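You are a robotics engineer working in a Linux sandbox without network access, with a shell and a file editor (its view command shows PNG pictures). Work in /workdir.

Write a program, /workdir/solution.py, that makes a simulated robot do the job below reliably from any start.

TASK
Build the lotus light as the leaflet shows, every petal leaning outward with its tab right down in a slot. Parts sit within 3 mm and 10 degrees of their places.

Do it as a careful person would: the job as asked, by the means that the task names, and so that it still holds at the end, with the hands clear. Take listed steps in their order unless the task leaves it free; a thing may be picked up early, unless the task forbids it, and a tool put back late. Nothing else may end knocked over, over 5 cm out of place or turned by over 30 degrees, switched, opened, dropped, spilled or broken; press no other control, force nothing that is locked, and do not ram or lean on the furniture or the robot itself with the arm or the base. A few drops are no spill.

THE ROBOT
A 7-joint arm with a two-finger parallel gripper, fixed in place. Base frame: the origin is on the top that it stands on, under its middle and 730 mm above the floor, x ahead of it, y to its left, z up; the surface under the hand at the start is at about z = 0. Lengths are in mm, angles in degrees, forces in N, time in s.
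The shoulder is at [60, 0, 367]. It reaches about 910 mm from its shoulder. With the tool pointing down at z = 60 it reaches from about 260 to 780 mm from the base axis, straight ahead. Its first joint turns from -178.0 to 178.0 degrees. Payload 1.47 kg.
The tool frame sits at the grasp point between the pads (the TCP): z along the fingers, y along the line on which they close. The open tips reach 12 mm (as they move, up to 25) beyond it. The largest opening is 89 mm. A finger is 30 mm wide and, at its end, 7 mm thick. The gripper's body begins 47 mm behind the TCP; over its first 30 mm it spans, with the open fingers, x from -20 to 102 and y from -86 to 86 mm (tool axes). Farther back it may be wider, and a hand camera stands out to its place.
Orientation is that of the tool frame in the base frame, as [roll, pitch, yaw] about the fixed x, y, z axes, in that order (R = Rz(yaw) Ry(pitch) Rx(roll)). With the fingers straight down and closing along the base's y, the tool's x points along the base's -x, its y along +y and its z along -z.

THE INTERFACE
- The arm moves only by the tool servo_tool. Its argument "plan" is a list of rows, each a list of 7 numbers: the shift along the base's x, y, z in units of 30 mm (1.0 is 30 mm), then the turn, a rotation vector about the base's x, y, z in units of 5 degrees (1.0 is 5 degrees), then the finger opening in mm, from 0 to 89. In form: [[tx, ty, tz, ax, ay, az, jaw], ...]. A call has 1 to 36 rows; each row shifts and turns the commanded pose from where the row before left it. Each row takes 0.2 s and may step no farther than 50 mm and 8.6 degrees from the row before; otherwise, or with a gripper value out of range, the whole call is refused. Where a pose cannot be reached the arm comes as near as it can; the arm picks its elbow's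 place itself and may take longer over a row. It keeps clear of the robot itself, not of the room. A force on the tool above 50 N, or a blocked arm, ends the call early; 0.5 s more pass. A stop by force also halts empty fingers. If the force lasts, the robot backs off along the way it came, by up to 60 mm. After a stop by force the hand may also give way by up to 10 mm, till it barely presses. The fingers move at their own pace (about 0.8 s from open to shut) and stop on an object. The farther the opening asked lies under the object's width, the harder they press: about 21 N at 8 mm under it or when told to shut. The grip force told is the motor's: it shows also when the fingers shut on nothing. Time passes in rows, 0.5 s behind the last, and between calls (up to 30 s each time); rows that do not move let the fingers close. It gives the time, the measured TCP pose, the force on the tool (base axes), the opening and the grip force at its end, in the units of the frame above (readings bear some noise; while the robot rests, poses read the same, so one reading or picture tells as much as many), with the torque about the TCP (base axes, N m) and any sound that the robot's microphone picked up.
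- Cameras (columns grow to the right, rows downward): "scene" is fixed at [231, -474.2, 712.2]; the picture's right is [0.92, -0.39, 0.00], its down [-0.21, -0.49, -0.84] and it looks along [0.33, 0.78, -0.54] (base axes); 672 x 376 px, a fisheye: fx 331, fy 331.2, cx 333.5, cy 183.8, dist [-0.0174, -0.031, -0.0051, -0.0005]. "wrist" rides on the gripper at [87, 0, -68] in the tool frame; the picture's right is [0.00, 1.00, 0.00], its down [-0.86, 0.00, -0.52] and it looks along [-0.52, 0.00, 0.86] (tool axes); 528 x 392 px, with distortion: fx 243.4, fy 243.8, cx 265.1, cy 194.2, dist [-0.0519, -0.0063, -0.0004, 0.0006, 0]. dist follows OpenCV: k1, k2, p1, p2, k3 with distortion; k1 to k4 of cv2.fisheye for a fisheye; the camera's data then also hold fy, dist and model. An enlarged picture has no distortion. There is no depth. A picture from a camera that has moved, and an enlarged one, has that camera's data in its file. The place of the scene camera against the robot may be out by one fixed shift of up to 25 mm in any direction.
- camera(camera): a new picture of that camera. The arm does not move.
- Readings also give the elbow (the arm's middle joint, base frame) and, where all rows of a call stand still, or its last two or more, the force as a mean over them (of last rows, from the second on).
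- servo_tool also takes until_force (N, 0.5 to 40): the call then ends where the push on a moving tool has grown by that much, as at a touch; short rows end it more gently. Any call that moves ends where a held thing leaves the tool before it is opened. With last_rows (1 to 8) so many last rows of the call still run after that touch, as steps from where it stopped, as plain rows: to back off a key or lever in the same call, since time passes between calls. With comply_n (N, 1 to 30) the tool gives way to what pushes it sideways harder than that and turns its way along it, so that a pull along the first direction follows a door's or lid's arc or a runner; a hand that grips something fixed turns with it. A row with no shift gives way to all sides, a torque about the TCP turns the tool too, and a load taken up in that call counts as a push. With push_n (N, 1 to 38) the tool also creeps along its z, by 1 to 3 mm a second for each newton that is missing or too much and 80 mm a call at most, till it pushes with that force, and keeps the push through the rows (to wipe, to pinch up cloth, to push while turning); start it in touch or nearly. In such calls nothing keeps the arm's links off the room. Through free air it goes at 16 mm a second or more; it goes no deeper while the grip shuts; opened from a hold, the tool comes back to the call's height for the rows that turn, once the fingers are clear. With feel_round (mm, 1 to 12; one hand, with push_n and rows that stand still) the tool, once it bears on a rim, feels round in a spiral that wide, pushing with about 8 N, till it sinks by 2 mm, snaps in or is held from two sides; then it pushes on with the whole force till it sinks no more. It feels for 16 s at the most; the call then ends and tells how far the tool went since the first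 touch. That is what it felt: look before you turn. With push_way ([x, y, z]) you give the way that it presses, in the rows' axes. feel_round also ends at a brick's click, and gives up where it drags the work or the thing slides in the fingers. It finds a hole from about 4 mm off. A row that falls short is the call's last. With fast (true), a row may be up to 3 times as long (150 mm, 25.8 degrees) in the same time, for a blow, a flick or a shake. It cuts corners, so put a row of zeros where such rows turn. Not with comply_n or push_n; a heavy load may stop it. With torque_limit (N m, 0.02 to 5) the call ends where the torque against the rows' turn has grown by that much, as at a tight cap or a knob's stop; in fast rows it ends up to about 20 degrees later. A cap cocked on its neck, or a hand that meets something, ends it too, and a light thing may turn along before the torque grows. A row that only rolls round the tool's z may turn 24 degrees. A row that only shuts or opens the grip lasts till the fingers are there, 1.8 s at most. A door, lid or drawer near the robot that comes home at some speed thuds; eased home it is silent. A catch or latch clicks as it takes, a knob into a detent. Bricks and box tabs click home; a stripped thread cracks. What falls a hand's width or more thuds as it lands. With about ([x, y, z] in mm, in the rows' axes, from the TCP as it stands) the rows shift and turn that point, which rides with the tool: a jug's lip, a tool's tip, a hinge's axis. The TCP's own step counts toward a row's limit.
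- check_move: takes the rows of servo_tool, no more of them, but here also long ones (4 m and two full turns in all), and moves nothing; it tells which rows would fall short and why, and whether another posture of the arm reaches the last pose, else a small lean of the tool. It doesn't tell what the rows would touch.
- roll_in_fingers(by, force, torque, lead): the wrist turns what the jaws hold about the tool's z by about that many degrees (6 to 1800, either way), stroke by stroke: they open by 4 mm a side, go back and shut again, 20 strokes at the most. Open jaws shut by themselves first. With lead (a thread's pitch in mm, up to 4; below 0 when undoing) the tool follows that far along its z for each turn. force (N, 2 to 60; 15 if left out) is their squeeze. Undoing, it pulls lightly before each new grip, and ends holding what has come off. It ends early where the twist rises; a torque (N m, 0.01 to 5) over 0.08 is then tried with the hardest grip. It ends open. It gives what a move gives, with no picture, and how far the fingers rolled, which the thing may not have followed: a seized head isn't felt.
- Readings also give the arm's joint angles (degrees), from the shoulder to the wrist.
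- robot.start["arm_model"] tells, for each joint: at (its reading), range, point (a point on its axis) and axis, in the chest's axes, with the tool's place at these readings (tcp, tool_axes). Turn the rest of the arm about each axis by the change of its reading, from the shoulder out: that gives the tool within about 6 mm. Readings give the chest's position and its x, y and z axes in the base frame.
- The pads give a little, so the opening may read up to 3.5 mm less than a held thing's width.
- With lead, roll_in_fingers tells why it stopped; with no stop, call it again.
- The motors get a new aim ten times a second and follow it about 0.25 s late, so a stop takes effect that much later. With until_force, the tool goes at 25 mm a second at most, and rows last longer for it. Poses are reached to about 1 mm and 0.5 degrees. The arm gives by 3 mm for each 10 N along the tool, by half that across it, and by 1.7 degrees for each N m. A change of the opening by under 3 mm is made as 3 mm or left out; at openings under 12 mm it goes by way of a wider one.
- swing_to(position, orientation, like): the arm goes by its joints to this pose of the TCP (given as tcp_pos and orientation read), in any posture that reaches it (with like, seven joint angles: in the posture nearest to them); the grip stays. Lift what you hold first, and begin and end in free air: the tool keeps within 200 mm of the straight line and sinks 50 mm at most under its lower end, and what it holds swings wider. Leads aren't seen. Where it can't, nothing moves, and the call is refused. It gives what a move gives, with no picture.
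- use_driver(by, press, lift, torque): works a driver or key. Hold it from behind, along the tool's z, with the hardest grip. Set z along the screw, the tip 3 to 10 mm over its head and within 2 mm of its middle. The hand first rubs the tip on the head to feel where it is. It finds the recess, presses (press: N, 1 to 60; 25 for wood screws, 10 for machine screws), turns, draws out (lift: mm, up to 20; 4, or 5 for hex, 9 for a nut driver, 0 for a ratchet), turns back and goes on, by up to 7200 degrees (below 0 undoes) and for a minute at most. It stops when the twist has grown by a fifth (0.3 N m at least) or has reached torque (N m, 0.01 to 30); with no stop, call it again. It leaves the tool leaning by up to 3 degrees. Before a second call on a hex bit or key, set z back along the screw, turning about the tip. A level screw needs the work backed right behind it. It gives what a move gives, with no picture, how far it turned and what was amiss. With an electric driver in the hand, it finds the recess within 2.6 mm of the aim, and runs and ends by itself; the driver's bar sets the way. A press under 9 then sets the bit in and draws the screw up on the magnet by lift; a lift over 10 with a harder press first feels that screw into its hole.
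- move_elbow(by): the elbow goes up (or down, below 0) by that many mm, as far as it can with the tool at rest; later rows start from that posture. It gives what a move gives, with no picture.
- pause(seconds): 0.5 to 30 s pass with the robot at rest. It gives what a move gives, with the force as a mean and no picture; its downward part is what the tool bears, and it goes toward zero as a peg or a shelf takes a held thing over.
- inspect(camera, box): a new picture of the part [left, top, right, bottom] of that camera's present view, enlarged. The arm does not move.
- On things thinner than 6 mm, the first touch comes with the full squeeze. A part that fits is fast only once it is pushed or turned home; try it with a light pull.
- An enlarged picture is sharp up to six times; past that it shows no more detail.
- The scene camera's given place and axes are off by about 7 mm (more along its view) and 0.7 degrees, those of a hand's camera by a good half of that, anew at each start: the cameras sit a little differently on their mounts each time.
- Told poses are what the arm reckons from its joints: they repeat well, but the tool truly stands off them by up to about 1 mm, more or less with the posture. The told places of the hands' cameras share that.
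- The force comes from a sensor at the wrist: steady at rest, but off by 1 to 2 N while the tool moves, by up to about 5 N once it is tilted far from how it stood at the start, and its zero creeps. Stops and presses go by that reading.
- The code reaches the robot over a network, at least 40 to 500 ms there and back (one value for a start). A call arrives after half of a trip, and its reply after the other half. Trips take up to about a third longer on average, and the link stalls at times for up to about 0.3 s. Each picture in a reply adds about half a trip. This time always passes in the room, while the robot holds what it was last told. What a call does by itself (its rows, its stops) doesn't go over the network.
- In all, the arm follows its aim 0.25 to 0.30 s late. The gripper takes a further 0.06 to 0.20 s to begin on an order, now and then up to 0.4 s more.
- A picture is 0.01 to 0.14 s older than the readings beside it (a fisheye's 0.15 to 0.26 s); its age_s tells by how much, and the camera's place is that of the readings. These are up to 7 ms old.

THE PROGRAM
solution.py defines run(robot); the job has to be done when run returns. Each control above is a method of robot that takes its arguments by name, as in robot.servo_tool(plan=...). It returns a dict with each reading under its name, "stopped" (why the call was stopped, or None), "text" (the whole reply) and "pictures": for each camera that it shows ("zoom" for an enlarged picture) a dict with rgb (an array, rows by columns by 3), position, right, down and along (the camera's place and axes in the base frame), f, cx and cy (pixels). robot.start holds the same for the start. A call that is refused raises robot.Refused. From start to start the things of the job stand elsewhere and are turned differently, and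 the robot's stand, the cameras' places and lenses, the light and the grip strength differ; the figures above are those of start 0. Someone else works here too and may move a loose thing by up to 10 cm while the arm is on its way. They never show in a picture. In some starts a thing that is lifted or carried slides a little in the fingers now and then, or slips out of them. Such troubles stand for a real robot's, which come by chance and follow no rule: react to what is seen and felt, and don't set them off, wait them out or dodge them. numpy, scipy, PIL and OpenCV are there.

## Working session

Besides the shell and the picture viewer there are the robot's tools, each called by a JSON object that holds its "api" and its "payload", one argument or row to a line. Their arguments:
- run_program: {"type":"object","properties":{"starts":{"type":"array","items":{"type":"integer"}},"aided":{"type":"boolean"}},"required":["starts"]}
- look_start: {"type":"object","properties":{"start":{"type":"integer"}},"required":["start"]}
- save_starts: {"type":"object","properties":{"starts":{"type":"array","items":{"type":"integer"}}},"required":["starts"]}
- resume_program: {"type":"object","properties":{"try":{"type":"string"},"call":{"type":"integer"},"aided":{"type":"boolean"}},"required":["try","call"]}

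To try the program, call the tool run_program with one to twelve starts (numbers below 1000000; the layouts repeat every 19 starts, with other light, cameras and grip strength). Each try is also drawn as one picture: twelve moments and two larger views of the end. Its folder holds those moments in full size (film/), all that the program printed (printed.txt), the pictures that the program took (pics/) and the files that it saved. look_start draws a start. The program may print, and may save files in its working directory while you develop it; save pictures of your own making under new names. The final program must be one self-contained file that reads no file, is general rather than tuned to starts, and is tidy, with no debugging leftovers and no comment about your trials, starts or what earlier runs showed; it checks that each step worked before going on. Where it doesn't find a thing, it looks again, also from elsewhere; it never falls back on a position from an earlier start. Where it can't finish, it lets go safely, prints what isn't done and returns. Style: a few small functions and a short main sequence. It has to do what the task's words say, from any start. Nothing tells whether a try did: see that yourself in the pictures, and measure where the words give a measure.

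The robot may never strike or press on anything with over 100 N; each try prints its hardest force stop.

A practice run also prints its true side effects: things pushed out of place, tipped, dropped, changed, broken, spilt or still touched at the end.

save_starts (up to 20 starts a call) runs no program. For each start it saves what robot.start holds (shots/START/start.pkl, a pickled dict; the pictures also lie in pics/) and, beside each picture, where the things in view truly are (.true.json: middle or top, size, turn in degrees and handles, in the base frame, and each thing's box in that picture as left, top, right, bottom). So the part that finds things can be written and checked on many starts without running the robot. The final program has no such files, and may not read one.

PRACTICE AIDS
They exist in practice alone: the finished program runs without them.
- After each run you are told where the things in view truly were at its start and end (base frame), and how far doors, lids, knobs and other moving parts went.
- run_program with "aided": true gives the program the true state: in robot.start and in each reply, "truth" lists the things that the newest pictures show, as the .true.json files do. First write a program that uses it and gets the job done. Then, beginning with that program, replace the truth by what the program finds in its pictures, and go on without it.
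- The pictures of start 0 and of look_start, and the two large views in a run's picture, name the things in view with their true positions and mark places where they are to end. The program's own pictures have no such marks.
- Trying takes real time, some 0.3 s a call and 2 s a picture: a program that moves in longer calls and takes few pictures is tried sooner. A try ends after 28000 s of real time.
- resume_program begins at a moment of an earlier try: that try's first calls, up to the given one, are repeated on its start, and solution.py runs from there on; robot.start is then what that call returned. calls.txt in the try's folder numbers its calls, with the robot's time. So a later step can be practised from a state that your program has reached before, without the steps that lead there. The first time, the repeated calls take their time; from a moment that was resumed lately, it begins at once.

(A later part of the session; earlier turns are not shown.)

```bash
cd /workdir; cat src/d_arm.py src/e_job.py
```

```text
# ---------------------------------------------------------------- the arm and the room

DOWN = turn('y', 180)
HOVER = 190


class Trouble(Exception):
    """A step could not be done."""


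def fingertip(width):
    """How far the fingertips reach beyond the TCP."""
    return np.sqrt(55 ** 2 - (width / 2 - 8.9) ** 2) - 30


def finger_boxes(width):
    tip, y = fingertip(width), width / 2
    one = np.array([[[-15.5, y, tip - 41], [15.5, y + 7, tip]], [[-8, y, tip - 41], [8, y + 13, tip - 9.5]],
                    [[-14, y, tip - 62], [14, y + 24, tip - 28]]])
    other = one * [1, -1, 1]
    return np.r_[one, np.sort(other, axis=1)]


def hand_boxes(width):
    y = width / 2 + 45
    return np.r_[finger_boxes(width), [[[-26, -y, -95], [26, y, -44]], [[-42, -60, -170], [42, 60, -70]],
                                       [[-61, -20, -130], [-28, 20, -80]], [[30, -30, -112], [117, 30, -62]]]]


def hand_points(width):
    """Points on the hand's surface, closest together at the fingertips."""
    counts = [(9, 3, 7), (5, 3, 5), (3, 2, 2)] * 2 + [(3, 5, 3)] * 4
    return np.concatenate([grid(*map(np.linspace, low, high, count))
                           for (low, high), count in zip(hand_boxes(width), counts)])


def solid(T, low, high, is_round=False):
    low, high = np.array(low, float), np.array(high, float)
    return inv(T @ pose((low + high) / 2)), (high - low) / 2, is_round


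def hand_solids(width):
    return [solid(shift(), *box) for box in hand_boxes(width)]


def distance(points, solids):
    """Distance of each point from the nearest of some boxes and upright cylinders."""
    nearest = np.full(points.shape[:-1], np.inf)
    for inverse, half, is_round in solids:
        local = np.abs(placed(inverse, points))
        if is_round:
            local[..., 0], local[..., 1] = norm(local[..., :2], axis=-1), 0
        nearest = np.minimum(nearest, (local - half).max(-1))
    return nearest


def clearance(poses, points, solids):
    """For poses close to each other: how far the points placed by each keep from the solids (12 at most)."""
    near = points[distance(placed(poses.mean(0), points), solids) < 24]
    return distance(placed(poses, near), solids).min(-1, initial=12)


TABLE = solid(shift(), (-2e3, -2e3, -500), (2e3, 2e3, 0))
MOUNT = [solid(shift(), (-170, -137, 0), (140, 218, 104)), solid(shift(-110, 175), (-50, -50, 0), (50, 50, 2e3), True)]
TRUNK = [solid(shift(60), (-75, -75, 0), (75, 75, 300), True), solid(shift(60), (-110, -110, 280), (110, 110, 450), True)]


def furniture(board, leaflet):
    """The board with its racks, the walls and, last, the leaflet."""
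    racks = [((x - half, y - 11, 0), (x + half, y + 11, 22)) for x, y, half in RACKS]
    walls = [((340, -2e3, 0), (900, 2e3, 2e3)), ((-2e3, -900, 0), (2e3, -575, 2e3))]
    return ([solid(board, *box) for box in [((-161, -401, -50), (161, 401, 6))] + racks + walls]
            + [solid(leaflet @ SLOPE, (-5, -216, -260), (335, 216, 5))])


class Arm:
    """Moves the arm and reckons its postures. Stretched upright, its joints turn about z and y by turns."""

    def __init__(self, robot):
        self.robot, self.reading, model = robot, robot.start, robot.start['arm_model']
        chest, self.limits = np.array(robot.start['chest position']), np.array(model['range']).T
        self.axes, self.points = unit(np.array(model['axis'])), np.array(model['point']) + chest
        self.tool = pose(model['tcp'] + chest, Rotation.from_matrix(np.array(model['tool_axes']).T).as_matrix())
        self.tool, self.points = (rows[0] for rows in self.forward(-np.array([model['at']])))
        self.axes = np.eye(3)[[2, 1, 2, 1, 2, 1, 2]]
        self.aim, self.opening, self.slip = self.pose, min(89, self.width), None

    @property
    def pose(self):
        rotation = Rotation.from_euler('xyz', self.reading['orientation'], degrees=True)
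        return pose(self.reading['tcp_pos'], rotation.as_matrix())

    @property
    def width(self):
        return self.reading['width']

    @property
    def joints(self):
        return np.array(self.reading['joint angles'])

    def forward(self, joints):
        """Tool poses and joint places for rows of joint angles."""
        turns = twist(np.concatenate([np.zeros(joints.shape + (3,)), joints[..., None] * self.axes], -1))
        links = pose(self.points) @ turns @ pose(-self.points)
        for i in range(1, 7):
            links[:, i] = links[:, i - 1] @ links[:, i]
        return links[:, 6] @ self.tool, placed(links, self.points[:, None])[:, :, 0]

    def inverse(self, target):
        """Joint angles for a tool pose, two rows for each step of the last joint, and which rows are real."""
        def frame(a, b):
            b = unit(b - dot(a, b) * a)
            return np.stack([a, b, np.cross(a, b)], -1)

        roll, sign = grid(np.arange(-171, 172, 3), (1, -1)).T
        shoulder, elbow, wrist, flange = self.points[[0, 3, 4, 6]]
        moved = target @ inv(self.tool) @ pose(flange) @ turn('z', -roll) @ pose(-flange)
        upper, fore, reach = elbow - shoulder, wrist - elbow, placed(moved, [wrist])[:, 0] - shoulder
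        fold = (norm(reach, axis=1) ** 2 - upper @ upper - fore @ fore) / (2 * norm(upper) * norm(fore))
        bend = np.degrees(np.arccos(fold.clip(-1, 1)) + np.arctan2(*upper[::2]) - np.arctan2(*fore[::2]))
        bent = turn('y', bend)[:, :3, :3]
        before, after = frame(unit(upper + bent @ fore), bent[..., 2]), frame(unit(reach), moved[:, :3, 1])
        square = (-dot(bent[..., 2], before[..., 0]) * dot(moved[:, :3, 1], after[..., 0])
                  / (dot(bent[..., 2], before[..., 1]) * dot(moved[:, :3, 1], after[..., 1]) + 1e-9))[:, 0]
        swivel = turn('x', sign * np.degrees(np.arccos(square.clip(-1, 1))))[:, :3, :3]
        R = after @ swivel @ inv(before)
        W, way = inv(R @ bent) @ moved[:, :3, :3], np.where(R[:, 2, 0] > 0, -1, 1)
        q = np.degrees([np.arctan2(way * R[:, 1, 2], way * R[:, 0, 2]), way * np.arccos(R[:, 2, 2].clip(-1, 1)),
                        np.arctan2(way * R[:, 2, 1], -way * R[:, 2, 0]),
                        np.arctan2(-W[:, 0, 1], W[:, 1, 1]), np.arctan2(-W[:, 2, 0], W[:, 2, 2])])
        return np.c_[q[:3].T, bend, q[3:].T, roll], (np.abs(fold) < 0.98) & (np.abs(square) < 1)

    def link_gap(self, joints, solids):
        """Least distance of the arm's links from the solids and of its wrist from its own trunk."""
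        T, places = self.forward(joints)
        chain = np.concatenate([places[:, [2, 3, 4, 6]], placed(T, [[0, 0, -170]])], 1)
        spheres = np.concatenate([chain[:, :-1] + t * np.diff(chain, axis=1) for t in (0, 0.33, 0.67)], 1)
        return np.minimum(distance(spheres, solids).min(1) - 60, distance(chain[:, 2:], TRUNK).min(1) - 40)

    def postures(self, path, solids, spare=3, near=(), pull=0.1):
        """Postures for the last pose of a short path, from which all of it can be followed; easy ones first.

        spare: so many degrees are left in each joint, and so many millimetres round each link.
        near, pull: postures to keep close to, and how much that matters.
        """
        cost, before = 0, None
        for target in path:
            joints, real = self.inverse(target)
            room = np.c_[joints - self.limits[0], self.limits[1] - joints, np.zeros(len(joints))]
            real &= (room[:, :-1] > spare).all(1) & np.isfinite(cost)
            if before is not None:
                real &= np.abs(joints - before)[:, 3:].max(1) < 35
            if not real.any():
                return []
            room[real, -1] = self.link_gap(joints[real], solids)
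            _, lift, swivel, _, twirl, wrist, _ = np.abs(joints).T
            strain = (swivel * (0.2 + lift / 60) + 0.3 * np.minimum(twirl, 70) + 4 * np.maximum(0, 25 - wrist)
                      + 0.2 * (np.maximum(0, 25 - room) ** 2).sum(1))
            cost, before = np.where(real & (room[:, -1] > spare), np.maximum(cost, strain), np.inf), joints
        if len(near):
            cost += pull * np.min([apart(joints, other) for other in near], axis=0)
        chosen = []
        for q in joints[cost.argsort()[:np.isfinite(cost).sum()]]:
            if all(np.abs(q - other)[4:].max() > 35 for other in chosen):
                chosen.append(q)
        return chosen

    def rows(self, poses):
        """The rows of a plan that leads the tool from pose to pose."""
        return np.c_[np.diff(poses[:, :3, 3], axis=0) / 30, rotation_vector(poses[1:] @ inv(poses[:-1])) / 5,
                     np.full(len(poses) - 1, self.opening)].tolist()

    def note(self, reading, target):
        """Keeps the outcome of a move, and the place where a held thing seemed to slip."""
        self.reading = reading
        self.aim = self.pose if reading['stopped'] else target.copy()
        if self.slipped:
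            self.slip = self.pose[:3, 3]

    @property
    def slipped(self):
        return 'left the tool' in (self.reading['stopped'] or '')

    def move(self, target, opening=None, step=45, **guard):
        """Goes straight to the target; tells whether it got there."""
        self.opening = self.opening if opening is None else float(opening)
        for _ in range(3):
            count = max(norm((target - self.aim)[:3, 3]) / step, norm(rotation_vector(target @ inv(self.aim))) / 8)
            plan = self.rows(straight(self.aim, target, min(int(count) + 1, 36)))
            self.note(self.robot.servo_tool(plan=plan, **guard), target)
            self.aim[:3, 3] += 0.4 * (self.pose - self.aim)[:3, 3]
            if not self.slipped:
                break
        return norm((self.pose - target)[:3, 3]) < 2.5

    def grip(self, opening):
        self.move(self.aim, opening)

    def settle(self):
        """Waits till the fingers have come to rest; a springy part makes them hunt for a while."""
        widths = [self.width]
        while len(widths) < 3 or np.ptp(widths[-3:]) > 0.6 and len(widths) < 12:
            self.reading = self.robot.pause(seconds=0.5)
            widths.append(self.width)

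    def load(self):
        """The downward force on the tool at rest."""
        self.reading = self.robot.pause(seconds=0.7)
        return -self.reading['mean force'][2]

    def can_reach(self, *targets):
        """Whether the arm, from its present posture, can go straight to each of the targets in turn."""
        rows = [self.rows(straight(*ends, 12)) for ends in zip((self.aim, *targets), targets)]
        return 'fall short' not in self.robot.check_move(plan=sum(rows, []))['text']

    def swing(self, joints):
        """Goes by the joints to a posture; tells whether the robot took the order."""
        target = self.forward(joints[None])[0][0]
        angles = Rotation.from_matrix(target[:3, :3]).as_euler('xyz', degrees=True)
        try:
            self.note(self.robot.swing_to(position=target[:3, 3].tolist(), orientation=angles.tolist(),
                                          like=joints.tolist()), target)
        except self.robot.Refused:
            return False
        if norm((self.pose - target)[:3, 3]) > 20 and not self.slipped:
            raise Trouble('the arm was stopped on its way')
        return not self.slipped

    def glide(self, start, goal):
        """Goes evenly in all joints from posture to posture, by swings short enough to keep to that path."""
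        way = np.abs(goal - start).max()
        if way > 90 or not self.swing(goal):
            if way < 10:
                raise Trouble('the arm did not get to its next place')
            self.glide(start, (start + goal) / 2)
            self.glide((start + goal) / 2, goal)

    def travel(self, goal, solids, load):
        """Goes to a posture by the shortest of some routes that keeps clear of the solids."""
        def drawn_in(joints, shoulder):
            wrist = self.forward(joints[None])[1][0, 4] - self.points[0]
            return np.r_[np.degrees(np.arctan2(wrist[1], wrist[0])), shoulder, 0, 135, joints[4:]]

        def gap(stops):
            joints = np.concatenate([np.linspace(a, b, 25) for a, b in zip(stops, stops[1:])])
            tool = placed(self.forward(joints)[0], points)
            return min(self.link_gap(joints, solids).min(), distance(tool, solids + TRUNK).min())

        start, points = self.joints, np.r_[hand_points(self.width)[::3], load]
        routes = [[start, goal]]
        for shoulder in (-10, -30, -50):
            first, last = drawn_in(start, shoulder), drawn_in(goal, shoulder)
            routes += [[start, *stops, goal] for stops in ([(first + last) / 2], [first], [last], [first, last])]
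        routes.sort(key=lambda stops: np.abs(np.diff(stops, axis=0)).max(1).sum() + 20 * len(stops))
        at_ends = min(gap([start, start]), gap([goal, goal]))
        for margin in (min(25, at_ends - 2), min(5, at_ends - 5)):
            for stops in routes:
                if gap(stops) > margin:
                    for leg in zip(stops, stops[1:]):
                        self.glide(*leg)
                    return
        raise Trouble('the arm found no way to its next place')


def apart(joints, others):
    """How far two postures differ; the hand's own roll hardly counts."""
    return np.abs(joints - others) @ [1, 1, 1, 1, 1, 1, 0.2]


def straight(start, end, count):
    """Evenly spaced poses from one pose to another."""
    steps = twist(np.linspace(0, np.r_[(end - start)[:3, 3], rotation_vector(end @ inv(start))], count + 1))
    return pose(start[:3, 3] + steps[:, :3, 3], steps[:, :3, :3] @ start[:3, :3])


def raised(T, height):
    return pose(np.multiply.outer(height, (0, 0, 1))) @ T


def hovering(T):
    return raised(T, max(HOVER - T[2, 3], 0))


def lean(hand):
    return np.degrees(np.arccos(np.clip(-hand[2, 2], -1, 1)))

# ---------------------------------------------------------------- looking

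class Bench:
    """What is known of the workplace, and the looks that keep it up to date."""

    def __init__(self, robot):
        self.arm = Arm(robot)
        self.eye = Eye(robot.start['pictures']['wrist'], robot.start['tcp_pos'])
        self.fixed, self.loose, self.seated = [TABLE] + MOUNT, [], []
        self.board = self.leaflet = self.base = self.held = self.hold = self.last_fit = self.focus = None
        self.searched, self.disturbed, self.tried, self.setbacks, self.fumbles = [], [], [], 0, 0

    def solids(self):
        if self.base is None:
            return self.fixed
        return [solid(self.base, (-65, -65, -20), (65, 65, 0), True),
                solid(self.base, (-85, -85, -20), (85, 85, -14), True)] + self.fixed

    def things(self, but=None):
        """Each known part with its pose."""
        return ([thing for thing in self.loose if thing is not but]
                + [(part, self.base @ seat @ part.settled) for part, seat in self.seated])

    def free_seats(self, part, T):
        """Poses of the empty seats that no other part lies over; those far from the robot first."""
        def is_free(goal):
< truncated lines 314-345 >
...ised till the hand and its load clear what stands on the way toward a point."""
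        way, (part, in_hand) = np.linspace(hand[:2, 3], toward[:2], 12), self.held
        tops = [placed(T, kind.cloud)[:, 2].max() for kind, T in self.things() if norm(way - T[:2, 3], axis=1).min() < 90]
        lowest = placed(hand, np.r_[placed(in_hand, part.cloud), hand_points(self.arm.width)])[:, 2].min()
        return raised(hand, max(0, max(tops + [self.base[2, 3]]) + 11 - lowest))

    def skim(self, hand):
        """Carries the held part low and straight to a place above this pose, if it need hardly be turned."""
        arm = self.arm
        path = [self.lifted(arm.aim, hand[:3, 3]), self.lifted(hand, arm.aim[:3, 3])]
        if norm(rotation_vector(inv(hand) @ arm.aim)) > 25 or not arm.can_reach(*path, hand):
            return False
        for stop in path:
            arm.move(stop, step=25)
        return True

    def approach(self, hand, near):
        """Goes to a place above this pose, in a posture near one of some; tells whether it can go down from there."""
        for joints in self.postures(hand, 3, near, 0.4)[:3]:
            with suppress(Trouble):
                self.travel(joints)
                if self.arm.can_reach(hand):
                    return True
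        return False

    def photo(self, point, radius):
        """An enlarged picture of what lies within a radius of a point."""
        eye, hand = self.eye, self.arm.pose
        local = placed(inv(hand @ self.camera_in_hand), point)[0]
        half = eye.size / 2 * np.clip(2 * eye.f * radius / norm(local) / eye.size[1], 1 / 6, 1)
        middle = np.clip(local[:2] / local[2] * eye.f + eye.middle, half, eye.size - half)
        reply = self.arm.robot.inspect(camera='wrist', box=np.r_[middle - half, middle + half].tolist())
        return View(reply['pictures']['zoom'], hand, self.arm.width, eye)

    @cached_property
    def camera_in_hand(self):
        start = self.arm.robot.start
        rotation = Rotation.from_euler('xyz', start['orientation'], degrees=True).as_matrix()
        picture = start['pictures']['wrist']
        return inv(pose(start['tcp_pos'], rotation)) @ pose(picture['position'], camera_axes(picture))

    def look(self, point, radius, away, headings, count, leans=(15, 0, 30, -15)):
        """Pictures of a point from the first few headings that the arm can take."""
        views, taken = [], []
        ray = self.camera_in_hand[:3, 3] + away * np.array([-0.26, 0, 0.966])
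        for heading, lean in product(headings, leans):
            if len(views) == count or any(abs((heading - other + 180) % 360 - 180) < 40 for other in taken):
                continue
            hand = pose(point) @ turn('z', heading) @ turn('y', -lean) @ DOWN @ pose(-ray)
            postures = self.gap(hand[None], 60)[0] > 10 and self.arm.postures([hand], self.solids(), 8, [self.arm.joints])
            if postures:
                with suppress(Trouble):
                    self.travel(postures[0])
                    views.append(self.photo(point, radius))
                    taken.append(heading)
        return views

    def find_workplace(self):
        """Finds the base, the board and the leaflet, and learns the camera's errors."""
        self.arm.grip(20)
        views = []
        for headings in ((-55, 0, 55), (-85, -28, 28, 85)):
            for heading in headings:
                self.travel(np.array([heading, -29, 0, 127, 0, 72, 0], float))
                views.append(self.photo(placed(self.arm.pose @ self.camera_in_hand, [0, 0, 400])[0], 400))
            self.eye.grey = board_hue(views)
            self.base = find_base(views)
            if self.base is not None:
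                break
        else:
            raise Trouble('the lotus base was not found')
        self.map_room(views)
        self.calibrate()
        self.map_room(views)

    def map_room(self, views):
        x, y = self.base[:2, 3]
        seeds = [shift(x, y) @ turn('z', yaw) @ shift(35) for yaw in range(-90, 90, 6)]
        board = search(BOARD, seeds, views, (25, 25, 0, 0, 0, 3), rounds=14)[0]
        self.board = board @ turn('z', 180 * (board[:2, 0] @ board[:2, 3] < 0))
        seeds = [self.board @ shift(175, y) for y in range(-150, 151, 25)]
        leaflet = search(LEAFLET, seeds, views, (10, 12, 0, 0, 0, 1.5))[0]
        self.leaflet = refine(LEAFLET, leaflet, views, (5, 5, 0, 0, 0, 1), reaches=(8, 5, 3, 2))[0]
        self.track_board(views, (10, 10, 0, 0, 0, 2))

    def track_board(self, views, doubt=(2, 2, 0, 0, 0, 0.3)):
        self.board = refine(BOARD, self.board, views, doubt, reaches=(10, 6, 4, 2))[0]
        self.fixed = [TABLE] + MOUNT + furniture(self.board, self.leaflet)

    def calibrate(self):
        """Finds the camera's true mount and the base's pose from looks round the base."""
        centre = self.base[:3, 3]
        headings = np.degrees(np.arctan2(centre[1], centre[0])) + np.array([-140, -65, 65, 140, 180, 100, -100, 20, -20])
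        views = self.look(centre, 80, 250, headings, 4, leans=(12, 0, -12))
        views += self.look(centre, 80, 250, headings[::-1], 2, leans=(-14, 28))
        fits = []
        for view in views:
            seeds = fits[:1] and [fits[0][1]] or [self.base @ turn('z', yaw) for yaw in range(0, 72, 6)]
            T = search(BASE, seeds, [view], (4, 4, 2, 0, 0, 2))[0]
            T, quality = refine(BASE, T, [view], (5, 5, 5, 1, 1, 3))
            if quality > 0.5:
                fits.append((view, T))
        if len(fits) < 3:
            raise Trouble('the slots of the base could not be made out')
        marks, mount, base = BASE.edges[0][::7], self.eye.mount, fits[0][1]
        base = shift(*base[:2, 3], 26) @ turn('z', rotation_vector(base)[2])
        pixels = [view.project(placed(T, marks)) for view, T in fits]

        def misfit(x):
            self.eye.mount, self.base = mount @ twist(x[:6]), base @ shift(*x[6:9]) @ turn('z', x[9])
            errors = [view.project(placed(self.base, marks)) - seen for (view, _), seen in zip(fits, pixels)]
            return np.r_[np.ravel(errors) / 2, x[:6] / [5, 5, 5, 1, 1, 1], x[8] / 0.1]
        self.cal = misfit(least_squares(misfit, np.zeros(10), diff_step=None, x_scale=[1, 1, 1, .2, .2, .2, 1, 1, 1, 1]).x)

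    def survey(self, spot):
        """Looks at the table round a spot and notes what lies there."""
        spot, facing = np.r_[spot[:2], 25], rotation_vector(self.board)[2] - 90
        views = self.look(spot, 185, 400, facing + np.array([-55, 0, 55, -95, 95, -135, 135, 180]), 3)
        self.loose = [(part, T) for part, T in self.loose if norm(T[:2, 3] - spot[:2]) > 170]
        self.searched.append(spot)
        if len(views) < 2:
            return
        self.track_board(views)
        if norm(spot - self.base[:3, 3]) < 60:
            self.review(views)
        cloud = spot + grid(range(-230, 231, 7), range(-230, 231, 7), range(-16, 45, 15))
        cloud = cloud[(distance(cloud, self.solids()) > 0) & (placed(inv(self.board), cloud)[:, 1] < 590)]
        for part in (PINK, WHITE, LIGHT)[:2 if any(kind is LIGHT for kind, _ in self.seated) else 3]:
            known = self.things() + [(LEAFLET, self.leaflet)]
            self.loose += [(part, T) for T in detect(part, views, cloud, known, self.solids()[:-1])]
        DEBUG('survey', spot, [[p.name, inv(self.board) @ T] for p, T in self.loose])

    def review(self, views):
        """Finds the base anew, and which of its seats are properly filled."""
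        if not self.track_base(views):
            flower, around = Flower(self.seated), grid(range(-120, 121, 15), range(-120, 121, 15), [0])
            seeds = np.concatenate([pose(around) @ self.base @ turn('z', yaw) for yaw in range(-36, 36, 9)])
            seeds = search(flower, seeds[np.argsort(-match(flower, seeds, views))[:8]], views, (6, 6, 0, 0, 0, 4), 3)
            T, quality = best(refine(flower, T, views, (5, 5, 0.5, 0, 0, 4)) for T in seeds)
            DEBUG('  found base', inv(self.base) @ T, quality)
            if quality < 0.4:
                raise Trouble('the lotus base was lost from view')
            self.base = T
        seats = [(LIGHT, SEATS[LIGHT][0])] + [(part, seat) for part in (PINK, WHITE) for seat in SEATS[part]]
        self.seated = [(part, seat) for part, seat in seats if match(part, self.base @ seat, views) > 0.2]
        for view in views:  # each view is brought in line with the flower as a whole
            T, quality = refine(Flower(self.seated), self.base, [view], (2, 2, 2, 0.3, 0.3, 1), self.loose)
            if quality > 0.5:
                view.told = self.base @ inv(T) @ view.told
        self.seated = [(part, seat) for part, seat in self.seated if self.sits(part, seat, views)]

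    def track_base(self, views):
        """Corrects the base's pose by its own edges, else by those of its parts; tells whether it was seen."""
        held = [(self.held[0], self.arm.pose @ self.held[1])] if self.held else []
        for shape, others in ((BASE, self.things()), (Flower(self.seated), self.loose)):
            T, quality = refine(shape, self.base, views, (1.5, 1.5, 0.4, 0.1, 0.1, 1), others + held)
            DEBUG('  base', inv(self.base) @ T, quality)
            if quality > 0.55:
                self.base = T
                return True
        return False

    def sits(self, part, seat, views):
        """Whether the pictures show a part right down in its seat."""
        home = self.base @ seat @ part.settled
        others = [(BASE, self.base)] + [(kind, T) for kind, T in self.things() if norm((T - home)[:3, 3]) > 5]
        fits = [refine(part, raised(home, height), views, (0.7, 0.7, 2, 2, 3, 2), others) for height in (0, 5)]
        T, quality = best(fits)
        off = inv(home) @ T
        DEBUG('  sits', part.name, off, quality)
        return quality > 0.45 and norm(off[:3, 3]) < 2.2 and norm(rotation_vector(off)) < 7

    def measure_held(self, view=None):
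        """Corrects where the held part is in the hand, without a view by a close look; tells whether it was seen.

        A petal narrows to the fingers' opening, so its width in the picture tells how far away it is.
        The light in the hand's shadow varies, so a fit is judged against the one before.
        """
        (part, before), hand, width = self.held, self.arm.pose, self.arm.width
        squeeze, others = min(1, width / part.width) if part.soft else 1, [(BASE, self.base)] + self.things()

        def fit(start, doubt=(5, 1, 5, 4, 8, 4, 0.003), reaches=REACHES):
            T, quality = refine(part, start, [view], doubt, others, squeeze, reaches)
            x, y, z = placed(inv(hand) @ T, part.centre)[0]
            return T, quality * (abs(x) < 22 and abs(y) < 2.5 and z < fingertip(width) + 3)

        if view:
            fits = [fit(hand @ before, (0.7, 0.7, 0.7, 2, 4, 2, 0.015), REACHES[first:]) for first in (0, 3)]
            if best(fits)[1] < 0.7:
                fits.append(fit(fit(hand @ before)[0]))
        else:
            view, self.last_fit = self.photo(placed(hand @ before, (0, 0, 10))[0], 42), 0.65
            seeds = [hand @ before @ pivot(part, angle) for angle in range(-48, 49, 8)]
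            fits = map(fit, [*seeds, *search(part, seeds, [view], (5, 0.3, 5, 3, 6, 3), keep=5)])
            fits = [fit(fit(T)[0]) for T, _ in sorted(fits, key=lambda pair: -pair[1])[:3]]
        T, quality = best(fits)
        DEBUG('  held', inv(hand @ before) @ T, quality, self.arm.width, self.arm.reading['finger_force'])
        if quality < part.clearness * np.clip(self.last_fit, 0.5, 0.8):
            return False
        self.held, self.last_fit = (part, inv(hand) @ T), quality
        return True


def surfaces(things):
    """Points all over some parts; never none, as the origin is among them."""
    return np.concatenate([np.zeros((1, 3))] + [placed(T, part.cloud) for part, T in things])


def pivot(part, angle):
    """A turn of a part about the line between the points where it is held."""
    return pose(part.centre) @ turn('y', angle) @ pose(-part.centre)


def board_hue(views):
    """The hue of the dark board, which is the darkest of the table round the robot."""
    table = grid(range(150, 650, 10), range(-600, 600, 10), [6])
    table = table[(norm(table, axis=1) < 650) & (distance(table, MOUNT) > 70)]
    samples = np.concatenate([sample(np.dstack([view.chroma, view.contrast[..., 0], view.clear]), view.project(table))
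                              for view in views])
    samples = samples[samples[:, 3] > 0.99]
    return np.median(samples[samples[:, 2] < np.percentile(samples[:, 2], 25), :2], axis=0)


def find_base(views):
    places = pose(grid(range(100, 750, 15), range(-650, 650, 15), [26]))
    T = search(BASE, places[np.argsort(-match(BASE, places, views))[:5]], views, (8, 8, 0, 0, 0, 20))[0]
    return T if max(match(BASE, T, [view]) for view in views) > 0.5 else None


def detect(part, views, cloud, known, solids):
    """Poses of the parts of one kind that stand out at these candidate points."""
    def blot(shape, T):
        for view in views:
            outline = cv2.convexHull(np.int32(view.project(placed(T, shape.cloud)).clip(-9999, 9999)))
            cv2.fillConvexPoly(view.colours[part.colour], outline, 0.5)

    def buried(T):
        """How deep the part would be in the solids; the tab of an upright one may be in a slot."""
        body = part.cloud[(part.cloud[:, 2] > -0.1) | (T[2, 2] < 0.9)]
        return -distance(placed(T, body), solids).min()

    def fit(start):
        T, quality = refine(part, start, views, (5, 5, 5, 10, 10, 10), others)
        apart = all(norm(placed(T, part.centre) - placed(U, kind.centre)) > 12 for kind, U in others)
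        return T, quality * (apart and -40 < buried(T) < 5 + part.sunk - part.tab)

    for shape, T in known:
        blot(shape, T)
    found = []
    for _ in range(14):
        heat = np.array([sample(cv2.blur(v.colours[part.colour], (9, 9)), v.project(cloud), 0.5) for v in views])
        heat = heat.mean(0) + heat.min(0)
        if heat.max() < 1.25:
            break
        peak = cloud[heat.argmax()]
        cloud = cloud[norm(cloud - peak, axis=1) > 20]
        seeds = [pose(peak) @ attitude @ pose(-part.centre) for attitude in part.attitudes]
        others = known + [(part, T) for T in found]
        seeds = search(part, seeds, views, (7, 7, 7, 10, 10, 10), keep=3, rounds=11)
        if match(part, seeds[0], views) < 0.25:
            continue
        fits = [fit(T) for T in seeds]
        for change in 2 * part.lookalikes:
            fits.append(fit(best(fits)[0] @ pose(part.centre) @ change @ pose(-part.centre)))
        T, quality = best(fits)
        DEBUG('detect', part.name, peak, T, [q for _, q in fits], match(part, T, views), buried(T))
        if quality > 0.5 and match(part, T, views) > 0.25:
            found.append(raised(T, buried(T) if 0 < buried(T) < 5 else 0))
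            blot(part, T)
    return found
```

```bash
cd /workdir; cat src/f_plan.py
```

```text
# ---------------------------------------------------------------- choosing a grasp

PAD_SPOTS = grid((-12, -8.5, -5, 0, 6), (3, 4.5, 6, 9))

# A way to take a part: how the hand stands to the hold, its exact pose on the part, and postures to set it down in.
Plan = namedtuple('Plan', 'thing hold stance grasp onward')


def alike(T, U):
    return norm((T - U)[:3, 3]) < 8 and norm(rotation_vector(inv(T) @ U)) < 13


def plans(bench, thing, goals, options, slack):
    """Grasps not yet tried that leave the hand room where a part lies and at one of the goals, with their merits.

    options: (cost, hold, turn of the hand about the hold) to choose from.
    slack: by so much the fingers may cut into their usual margin where the part lies.
    """
    def worth(gap):
        return np.where(gap > 0.6, 0.35 * np.log(gap.clip(0.6, 4)), -np.inf)

    (part, T), (side, depth), ranked = thing, PAD_SPOTS.T, []
    firmness = np.log(depth) + 0.5 * np.log(np.minimum(15.5 - np.abs(side), 9))
    for cost, hold, attitude in options:
        hand = hold.frame @ attitude @ DOWN
        within_lean = [goal for goal in goals if lean(goal @ hand) < 76]
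        if within_lean and lean(T @ hand) < 63 and not any(alike(T @ hand, other) for other in bench.tried):
            ranked.append((cost + hold.cost + (lean(T @ hand) / 50) ** 2, hold, hand, within_lean))
    for cost, hold, hand, within_lean in sorted(ranked, key=lambda option: option[0]):
        grasps = hand @ pose(np.c_[-side, 0 * side, depth - fingertip(hold.width)])
        fits = clearance(inv(grasps), part.cloud, hand_solids(hold.width + 1.5)) > -slack
        merit = np.where(fits, firmness - cost, -np.inf)
        if fits.any():
            merit += worth(bench.gap(T @ grasps, hold.opening, thing) + slack)
            merit[bench.gap(T @ grasps, hold.opening) + slack < 0.6] = -np.inf
        if np.isinf(merit.max()) or not bench.postures(T @ grasps[merit.argmax()], 7):
            continue
        for goal in within_lean:
            total = merit + worth(bench.gap(goal @ grasps, 0.9 * hold.width, thing))
            grasp = grasps[total.argmax()]
            onward = np.isfinite(total.max()) and bench.postures(goal @ grasp, 10)[:2]
            taking = onward and bench.postures(T @ grasp, 5, onward, 0.4)
            if taking:
                yield Plan(thing, hold, hand, grasp, onward), total.max() - apart(taking[0], onward).min() / 600
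                break


def plans_to_seat(bench, thing, slack=0):
    """Grasps that let the camera watch the part go into its seat."""
    part = thing[0]
    options = [(((angle + 5) / 32) ** 2, part.holds[0], spin @ turn('y', -angle))
               for spin, angle in product(part.spins, part.leans)]
    return plans(bench, thing, bench.free_seats(*thing), options, slack)


def plans_in_order(bench, thing, slack):
    """Plans that seat the part at once; then those that lay it down handier, by any grasp."""
    part = thing[0]
    yield plans_to_seat(bench, thing, slack)
    options = [(0, hold, spin @ turn('y', angle) @ turn('z', flip))
               for hold, spin, angle, flip in product(part.holds, part.spins, range(0, 360, 10), (0, 180))]
    for goals in resting_poses(bench, *thing):
        yield plans(bench, thing, goals, options, slack)


def resting_poses(bench, part, T):
    """Groups of poses just above free places on the board: the part comes to lie handy, or else as it is now."""
    def above(place, attitude):
        goal = place @ attitude @ pose(-part.centre)
        return raised(goal, 9 - placed(goal, part.cloud)[:, 2].min())

    def free(spot):
        taken = [placed(U, kind.centre)[0] for kind, U in bench.things() if U is not T]
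        return (all(norm(other - spot) > 85 for other in taken) and norm(spot - bench.base[:3, 3]) > 170
                and distance(spot + ring(50, 10), bench.solids()).min() > 0)

    def handy(place):
        return any(plans_to_seat(bench, (part, raised(above(place, turn('y', part.rests[0][0])), -3))))

    spots = placed(bench.board, grid(range(-110, 111, 55), (-275, -220, -165, -110, 110, 165, 195, 250, 305), [0]))
    spots = sorted(filter(free, spots), key=lambda spot: abs(norm(spot) - 430) + 0.3 * norm(spot - T[:3, 3]))
    places = [pose(spot) @ turn('z', np.degrees(np.arctan2(spot[1], spot[0])) + yaw)
              for spot in spots[:5] for yaw in (90, -90, 135, -135)]
    places = list(islice(filter(handy, places), 4)) or places[:8]
    as_it_is = turn('z', -np.degrees(np.arctan2(-T[0, 1], T[1, 1]))) @ pose(rotation=T[:3, :3])
    return [[above(place, attitude) for attitude in group for place in places]
            for group in [turn('y', tilts) for tilts in part.rests] + [[as_it_is]]]


def choose(bench, part):
    """The plan for the next part of this kind; first those that lie on the base, then upright ones."""
    def on_base(thing):
        return norm(placed(inv(bench.base) @ thing[1], thing[0].cloud)[:, :2], axis=1).min() < 75

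    things = [thing for thing in bench.loose if thing[0] is part]
    things.sort(key=lambda thing: round(-3 * thing[1][2, 2]))
    for group in (filter(on_base, things), filterfalse(on_base, things)):
        for slack, thing in product((0, 0.8, 1.6)[bench.setbacks % 2:], group):
            bench.focus = thing[1][:3, 3]
            for found in plans_in_order(bench, thing, slack):
                if found := list(islice(found, 6)):
                    return best(found)[0]
    return None


def pushes(bench, thing):
    """Paths along which the shut fingers can sweep a lying part toward the open, the most open first."""
    def room(points):
        return np.minimum(distance(points, bench.solids()), others.query(points)[0] - 1.5)

    def is_clear(way):
        return T[2, 2] < 0.97 and room(cloud + np.linspace(way / 4, way, 10)[:, None]).min() > -3

    (part, T), others = thing, KDTree(surfaces(bench.things(thing)))
    cloud, middle = placed(T, part.cloud[::4]), placed(T, part.centre / 2)[0]
    ways = sorted(np.r_[ring(60, 0, 12), ring(30, 0, 12)], key=lambda way: -room(middle + way + ring(50, 50)).mean())
    for way, height, tilt, side in product(filter(is_clear, ways), (2.5, 7, 14), (0, 25, 45), (90, -90)):
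        lane = shift(*middle[:2], cloud[:, 2].min() + height) @ turn('z', np.degrees(np.arctan2(way[1], way[0])))
        along, across, up = placed(inv(lane), cloud).T
        rear = along[(np.abs(across) < 16) & (up > 0)].min(initial=0)
        hand = turn('z', side) @ turn('y', tilt) @ DOWN @ shift(15 * (tilt > 0), 0, -fingertip(0))
        path = lane @ pose(np.linspace((rear - 14, 0, 0), (rear - 7 + norm(way), 0, 0), 5)) @ hand
        if (not any(alike(path[0], other) for other in bench.tried) and bench.gap(path[:1], 0) > 0.6
                and all(bench.gap(stop[None], 0, thing) > 0.6 for stop in path[1:])
                and bench.postures(path[0], 5) and bench.postures(path[-1], 5)):
            yield path
```

```bash
cd /workdir; cat src/g_steps.py; cat dev/z_dev.py dev/z_log.py dev/z_full.py dev/build.sh dev/res.sh dev/f.sh
```

```text
# ---------------------------------------------------------------- the steps of the job

def find(bench, part):
    """Looks for all loose parts of a kind, first where the kit keeps them, then all over the table."""
    kept = {LIGHT: (60, -60), PINK: (-5, 310), WHITE: (-5, -280)}[part]
    elsewhere = sorted(product((-180, 40), (-440, -220, 220, 440)), key=lambda spot: norm(np.subtract(spot, kept)))
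    for x, y in [kept, inv(bench.board)[:2] @ bench.base[:, 3], *elsewhere, (-180, 0), (140, 0)]:
        spot = placed(bench.board, (x, y, 25))[0]
        known = sum(kind is part for kind, _ in bench.things())
        if known < part.count and all(norm(spot - other) > 60 for other in bench.searched):
            bench.survey(spot)
    if not any(kind is part for kind, _ in bench.loose):
        raise Trouble(f'no {part.name} was found')


def close_on(arm, part, hold):
    """Takes hold. A petal's blade is to be held lightly bent, which narrows its tab; if it springs flat, anew."""
    for attempt, squeeze in enumerate((10, 8, 8)):
        if attempt:
            arm.grip(hold.width + 4)
        arm.grip(max(hold.width - squeeze, 0))
        arm.settle()
        DEBUG('  closed', arm.width, arm.reading['finger_force'], arm.reading['force'])
        if not part.soft or hold is not part.holds[0] or arm.reading['finger_force'] < 12:
            return


def check_held(bench):
    """A springy part makes the fingers hunt, so a slack grip is felt more than once."""
    arm, part = bench.arm, bench.held[0]
    DEBUG('  grip', bench.arm.opening, bench.arm.width, bench.arm.reading['finger_force'])
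    for _ in range(3):
        if arm.reading['finger_force'] > 0.8:
            return
        arm.settle()
    bench.focus = arm.pose[:3, 3] if arm.slip is None else arm.slip
    release(bench)
    raise Trouble(f'the {part.name} has left the fingers')


def look_at_held(bench):
    """Checks the grip and finds the part in the fingers; tells whether the camera can watch it go into a seat."""
    check_held(bench)
    return bench.hold is bench.held[0].holds[0] and bench.measure_held() and in_sight(*bench.held)


def in_sight(part, in_hand):
    """Whether the camera sees the foot of a part that is held so."""
    angle = np.degrees(np.arctan2(-in_hand[0, 2], -in_hand[2, 2]))
    return (in_hand[1, 1] > 0.9 or not part.soft) and part.leans[0] - 12 < angle < part.leans[-1] + 6


def draw_out(bench, unloaded):
    """Lifts the gripped part a little. A tab that sticks in its slot would take the board along."""
    arm, part, start = bench.arm, bench.held[0], bench.arm.aim
    arm.move(raised(start, 18), step=3)
    if arm.load() - unloaded > 1.2:
        arm.move(start, step=2)
        release(bench)
        raise Trouble(f'the {part.name} did not come free')


def pick(bench, plan):
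    """Takes a part from above, after two looks to see that it still lies there."""
    arm, (part, T), grasp = bench.arm, plan.thing, plan.grasp
    bench.tried.append(T @ plan.stance)
    if not bench.approach(T @ grasp, plan.onward):
        raise Trouble(f'the {part.name} is out of reach')
    others = bench.things(plan.thing) + [(BASE, bench.base)]
    for height in (HOVER - (T @ grasp)[2, 3], 45):
        arm.move(raised(T @ grasp, height), plan.hold.opening)
        T, quality = refine(part, T, [bench.photo(placed(T, (8, 0, 20))[0], 52)], (1, 1, 0.7, 1, 1, 1), others)
        DEBUG('  seen', inv(plan.thing[1]) @ T, quality)
        if quality < 0.45:
            raise Trouble(f'the {part.name} is no longer where it was')
    unloaded = arm.load()
    if not arm.move(T @ grasp, until_force=3):
        raise Trouble(f'the fingers met something on the way to the {part.name}')
    bench.loose = [other for other in bench.loose if other is not plan.thing]
    close_on(arm, part, plan.hold)
    in_hand = inv(arm.pose) @ T
    in_hand[1, 3] -= (in_hand @ plan.hold.frame)[1, 3]  # the jaws centre what they grip
    bench.held, bench.hold, bench.fumbles, arm.slip = (part, in_hand), plan.hold, 0, None
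    draw_out(bench, unloaded)
    arm.move(bench.lifted(arm.aim, arm.aim[:3, 3]), step=20)


def push_clear(bench, part):
    """Pushes a part that cannot be gripped where it lies to a more open place."""
    arm = bench.arm
    for path in (path for thing in bench.loose if thing[0] is part for path in pushes(bench, thing)):
        bench.tried.append(path[0])
        if bench.approach(path[0], [arm.joints]):
            DEBUG('PUSH', inv(bench.board) @ path[0], inv(bench.board) @ path[-1])
            arm.move(raised(path[0], 40), 0)
            if arm.move(path[0], until_force=3):
                arm.move(path[-1], step=5, until_force=8)
            bench.focus = arm.pose[:3, 3]
            arm.move(raised(arm.aim, 40), step=12)
            raise Trouble(f'the {part.name} had to be pushed into the open')
    bench.tried = []
    raise Trouble(f'no way was found to take hold of a {part.name}')


def has_room(bench, goal, wider=0):
    """Whether the hand has room to hold its part at the goal, and to open there by so much more."""
    hand, width = goal @ inv(bench.held[1]), 0.83 * bench.hold.width
    return lean(hand) < 80 and all(bench.gap(hand[None], width + more)[0] > -0.5 for more in {0, wider})


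def carry(bench, goals, wider=0):
    """Brings the held part above the first goal that the hand has room at, and gives that goal.

    The arm keeps near its posture, unless something has gone wrong with this part in that posture.
    """
    near = [] if bench.fumbles else [bench.arm.joints]
    for goal in goals:
        hand = goal @ inv(bench.held[1])
        if has_room(bench, goal, wider) and (near and bench.skim(hand) or bench.approach(hand, near)):
            return goal
    return None


def release(bench, wider=-2):
    arm = bench.arm
    arm.grip(bench.hold.opening + wider)
    bench.held = None
    arm.move(raised(arm.aim, 40), step=12)


def foot_offset(bench, seat):
    """Looks at the held part and its seat; gives where the part's foot is from the seat's mouth."""
    part = bench.held[0]
    check_held(bench)
    mouth = seat @ shift(z=part.sunk - part.tab)
    view = bench.photo(placed(bench.base @ mouth, (4, 0, 14))[0], 44)
    if not bench.measure_held(view):
        raise Trouble(f'the {part.name} could not be made out in the fingers')
    bench.track_base([view])
    foot = bench.arm.pose @ bench.held[1] @ shift(z=-part.tab)
    DEBUG('  foot', inv(bench.base @ mouth) @ foot, bench.arm.reading['force'])
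    return (inv(bench.base @ seat) @ foot)[:3, 3] - (0, 0, part.sunk - part.tab)


def lower(bench, seat, height, step, force=4):
    """Gently brings the held part in line with its seat, with its foot so high above the seat's mouth."""
    (part, in_hand), goal = bench.held, bench.base @ seat
    if not (has_room(bench, raised(goal, 1)) and (height < 0 or in_sight(part, in_hand))):
        raise Trouble(f'the {part.name} has slid in the fingers')
    if not bench.arm.move(raised(goal, part.sunk + height) @ inv(in_hand), step=step, until_force=force) and height > 0:
        raise Trouble(f'the {part.name} could not be brought over its seat')


def enter(bench, seat):
    """Lines the held part up over its seat by eye, dips it in and pushes it home; tells whether it got there."""
    sunk = bench.held[0].sunk
    for _ in range(3):
        lower(bench, seat, 2.5, 5)
        offset = foot_offset(bench, seat)
        if norm(offset[:2]) < 0.9:
            break
    if norm(offset[:2]) > 2:
        raise Trouble(f'the {bench.held[0].name} could not be lined up with its seat')
    for depth, step, force in ((4, 1.5, 3), (sunk + 1.5, 3, 3), (sunk + 1.5, 2, 6)):
        lower(bench, seat, -depth, step, force)
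        offset = foot_offset(bench, seat)
        if offset[2] > -1.2 or norm(offset[:2]) > 2.5:
            return False
        if offset[2] < 1.5 - sunk:
            return True
    return offset[2] < 3 - sunk


def insert(bench, seat):
    """Puts the held part right down into the seat below it, lets go and checks it."""
    arm, part = bench.arm, bench.held[0]
    if not bench.track_base([bench.photo(bench.base[:3, 3], 85)]):
        bench.survey(bench.base[:3, 3])
        raise Trouble('the base was not where it had been')
    lower(bench, seat, 12, 5)
    foot_offset(bench, seat)
    for outward in (-0.2, -0.9, 0.5, -1.6, 1.2):
        if enter(bench, seat @ shift(outward)):
            break
        arm.move(raised(arm.aim, 6), step=3)
    else:
        raise Trouble(f'the {part.name} did not go into its seat')
    DEBUG('  home', inv(bench.base @ seat) @ arm.pose @ bench.held[1], arm.reading['force'], arm.width, arm.reading['finger_force'])
    release(bench)
    views = [bench.photo(placed(bench.base @ seat, (4, 0, 22))[0], 55)]
    bench.seated.append((part, seat))
    bench.track_base(views)
    if not bench.sits(part, seat, views):
        bench.seated.pop()
        raise Trouble(f'the {part.name} does not sit right')


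def lay_down(bench):
    """Lays the held part on a free place of the board."""
    arm, (part, in_hand) = bench.arm, bench.held
    groups = resting_poses(bench, part, arm.pose @ in_hand)
    goal = carry(bench, [raised(goal, height) for goals in groups for height in (0, 6, 15) for goal in goals], 25)
    if goal is None:
        raise Trouble(f'no place was found to lay the {part.name} down')
    check_held(bench)
    DEBUG('lay', inv(bench.board) @ goal, lean(goal @ inv(in_hand)))
    arm.move(goal @ inv(in_hand), until_force=3)
    release(bench, 12)
    bench.disturbed.append(goal[:3, 3])


def place(bench):
    """Seats the held part if the camera can watch it go in; else lays it down for a better grasp."""
    arm, part = bench.arm, bench.held[0]
    watched = look_at_held(bench) and bench.fumbles < 3
    goal = carry(bench, bench.free_seats(part, arm.pose @ bench.held[1]) if watched else [])
    DEBUG('place', part.name, bench.held[1], watched, goal is not None)
    if goal is None:
        bench.setbacks, bench.searched = bench.setbacks + 1, []
        lay_down(bench)
    else:
        bench.focus = bench.base[:3, 3]
        look_at_held(bench)
        insert(bench, inv(bench.base) @ goal)
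        bench.setbacks, bench.tried = 0, []


def recover(bench):
    """After a mishap: draws the hand back, and notes the place of the work for a new look."""
    bench.setbacks, bench.fumbles, bench.searched = bench.setbacks + 1, bench.fumbles + 1, []
    near_base = norm((bench.focus - bench.base[:3, 3])[:2]) < 110
    bench.disturbed.append(bench.base[:3, 3] if near_base else bench.focus)
    if bench.held:
        bench.arm.move(bench.lifted(bench.arm.aim, bench.arm.aim[:3, 3]), step=5)


def missing(bench):
    return [part for part in SEATS for _ in range(part.count - sum(kind is part for kind, _ in bench.seated))]


def take_step(bench):
    """Does what is next: to set the held part down, to look where things may have changed, or to pick a part."""
    if bench.held:
        place(bench)
        if not missing(bench):
            bench.disturbed.append(bench.base[:3, 3])
    elif bench.disturbed:
        spot = bench.disturbed[-1]
        bench.disturbed = [other for other in bench.disturbed if norm((other - spot)[:2]) > 40]
        bench.survey(spot)
    else:
        find(bench, missing(bench)[0])
        plan = choose(bench, missing(bench)[0])
        if plan is None:
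            return push_clear(bench, missing(bench)[0])
        DEBUG('PICK', plan.thing[0].name, inv(bench.board) @ plan.thing[1], 'hold', [h is plan.hold for h in plan.thing[0].holds].index(True), inv(plan.grasp) @ plan.hold.frame @ DOWN, 'lean', lean(plan.thing[1] @ plan.grasp), time.process_time())
        pick(bench, plan)


def build(bench):
    """Seats part after part in the leaflet's order, until a last look shows them all in place."""
    bench.focus = bench.base[:3, 3]
    for _ in range(200):
        if not (missing(bench) or bench.disturbed) or bench.setbacks > 20:
            return
        try:
            take_step(bench)
        except Trouble as trouble:
            print(f'Looking again: {trouble}.')
            recover(bench)


def run(robot):
    bench = Bench(robot)
    try:
        bench.find_workplace()
        build(bench)
        if bench.held:
            lay_down(bench)
    except Trouble as trouble:
        print(f'Stopped: {trouble}.')
    bench.arm.move(hovering(bench.arm.aim))
    left = ', '.join(part.name for part in missing(bench))
    print(f'Not in place: {left}.' if left else 'The lotus light is built.')

import pickle, time
np.set_printoptions(precision=2, suppress=True, linewidth=200)
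def show(a):
    if isinstance(a,np.ndarray) and a.shape==(4,4): return f'{a[:3,3].round(2)}<{Rotation.from_matrix(a[:3,:3]).as_euler("ZYX",degrees=True).round(1)}'
    if isinstance(a,(float,np.floating)): return f'{a:.2f}'
    if isinstance(a,list): return '['+' '.join(map(show,a))+']'
    return str(a)
LOG=[None]
def DEBUG(*a): print(*map(show,a),file=LOG[0],flush=True)
LOG[0]=open('log.txt','w')
_print=print
def print(*a,**k):
    _print(*a,**k)
    if not k: _print('!!',*a,file=LOG[0],flush=True)
_photo=Bench.photo; _n=[0]
def photo(self,point,radius):
    v=_photo(self,point,radius); _n[0]+=1
    pickle.dump(dict(rgb=np.uint8(v.rgb),hand=v.hand,width=v.width,told=v.told,f=v.f,middle=v.middle,mount=self.eye.mount,grey=self.eye.grey,base=self.base,board=self.board,point=point,held=self.held and (self.held[0].name,self.held[1]),things=[(p.name,T) for p,T in self.things()],t=self.arm.reading['t']),open(f'v{_n[0]:03d}.pkl','wb')); DEBUG('photo',_n[0],self.arm.reading['t'],v.hand)
    return v
Bench.photo=photo
_swing=Arm.swing
def swing(self,q):
    q0=self.joints; ok=_swing(self,q); e=np.abs(self.joints-q)[[1,3,4,5,6]].max()
    if not ok or e>12 or self.reading['stopped']: DEBUG('SWING',ok,q.round(),q0.round(),self.joints.round(),self.reading['stopped'])
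    return ok
Arm.swing=swing
_move=Arm.move
def move(self,T,*a,**k):
    ok=_move(self,T,*a,**k); e=norm((self.pose-T)[:3,3]); s=self.reading['stopped']
    if s or e>2: DEBUG('  move',self.reading['t'],'short by',(self.pose-T)[:3,3],(s or '')[:70],[l[:150] for l in self.reading['text'].split('\n') if 'reach' in l or 'short' in l])
    return ok
Arm.move=move
_cr=Arm.can_reach
def can_reach(self,*T):
    ok=_cr(self,*T); DEBUG('  reach',len(T),ok,self.joints.round()); return ok
Arm.can_reach=can_reach
_glide=Arm.glide
def glide(self,a,b):
    if self.reading['finger_force']>0.8 and self.opening>22 and sys._getframe(1).f_code.co_name=='travel':
        P=self.forward(np.linspace(a,b,20))[0]; DEBUG('  leg',a.round(),b.round(),'z',P[:,2,3].min().round(),P[:,2,3].max().round(),'lean',round(max(map(lean,P))),'len',norm(np.diff(P[:,:3,3],axis=0),axis=1).sum().round(),norm((P[0]-P[-1])[:3,3]).round())
    _glide(self,a,b)
Arm.glide=glide
import sys
_fw=Bench.find_workplace
def fw(b):
    _fw(b); DEBUG('base',b.base,'board',b.board,'leaflet',inv(b.board)@b.leaflet,'mount',b.eye.mount,'grey',b.eye.grey,'rms',np.sqrt(np.mean(b.cal[:-7]**2))*2,b.cal[-7:])
    pickle.dump(dict(base=b.base,board=b.board,leaflet=b.leaflet,start={k:v for k,v in b.arm.robot.start.items()}),open('state.pkl','wb'))
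Bench.find_workplace=fw
#!/bin/sh
cd /workdir; cat src/*.py dev/z_dev.py > dev/lotus.py
[ -n "$1" ] && cat src/*.py dev/z_dev.py dev/z_log.py dev/$1 > solution.py
exit 0
#!/bin/sh
for r in "$@"; do for d in /workdir/runs/$r*; do echo "== $(basename $d): picks $(grep -c PICK $d/log.txt) laydowns $(grep -c '^lay' $d/log.txt) rigid $(grep '  home' $d/log.txt | awk '$NF>12' | wc -l) drops $(grep -c DROP $d/log.txt) t $(grep '^photo' $d/log.txt | tail -1 | cut -d' ' -f3)"; grep -n "!!\|SWING True\|blocked\|would meet\|DROP" $d/log.txt | cut -c1-150 | sed 's/Looking again: //'; done; done
#!/bin/sh
# f.sh RUN from to [extra grep -v]
echo "== $1"; grep -n "" /workdir/runs/$1/log.txt | grep -v "survey\|detect\|SWING False\|  grip${4:+\\|$4}" | awk -F: -v a=$2 -v b=$3 '$1>=a && $1<=b' | sed 's/; the commanded pose is//; s/the force on the tool changed by as much as was aske/force/; s/ \[\]$//; s/  */ /g' | cut -c1-170
```

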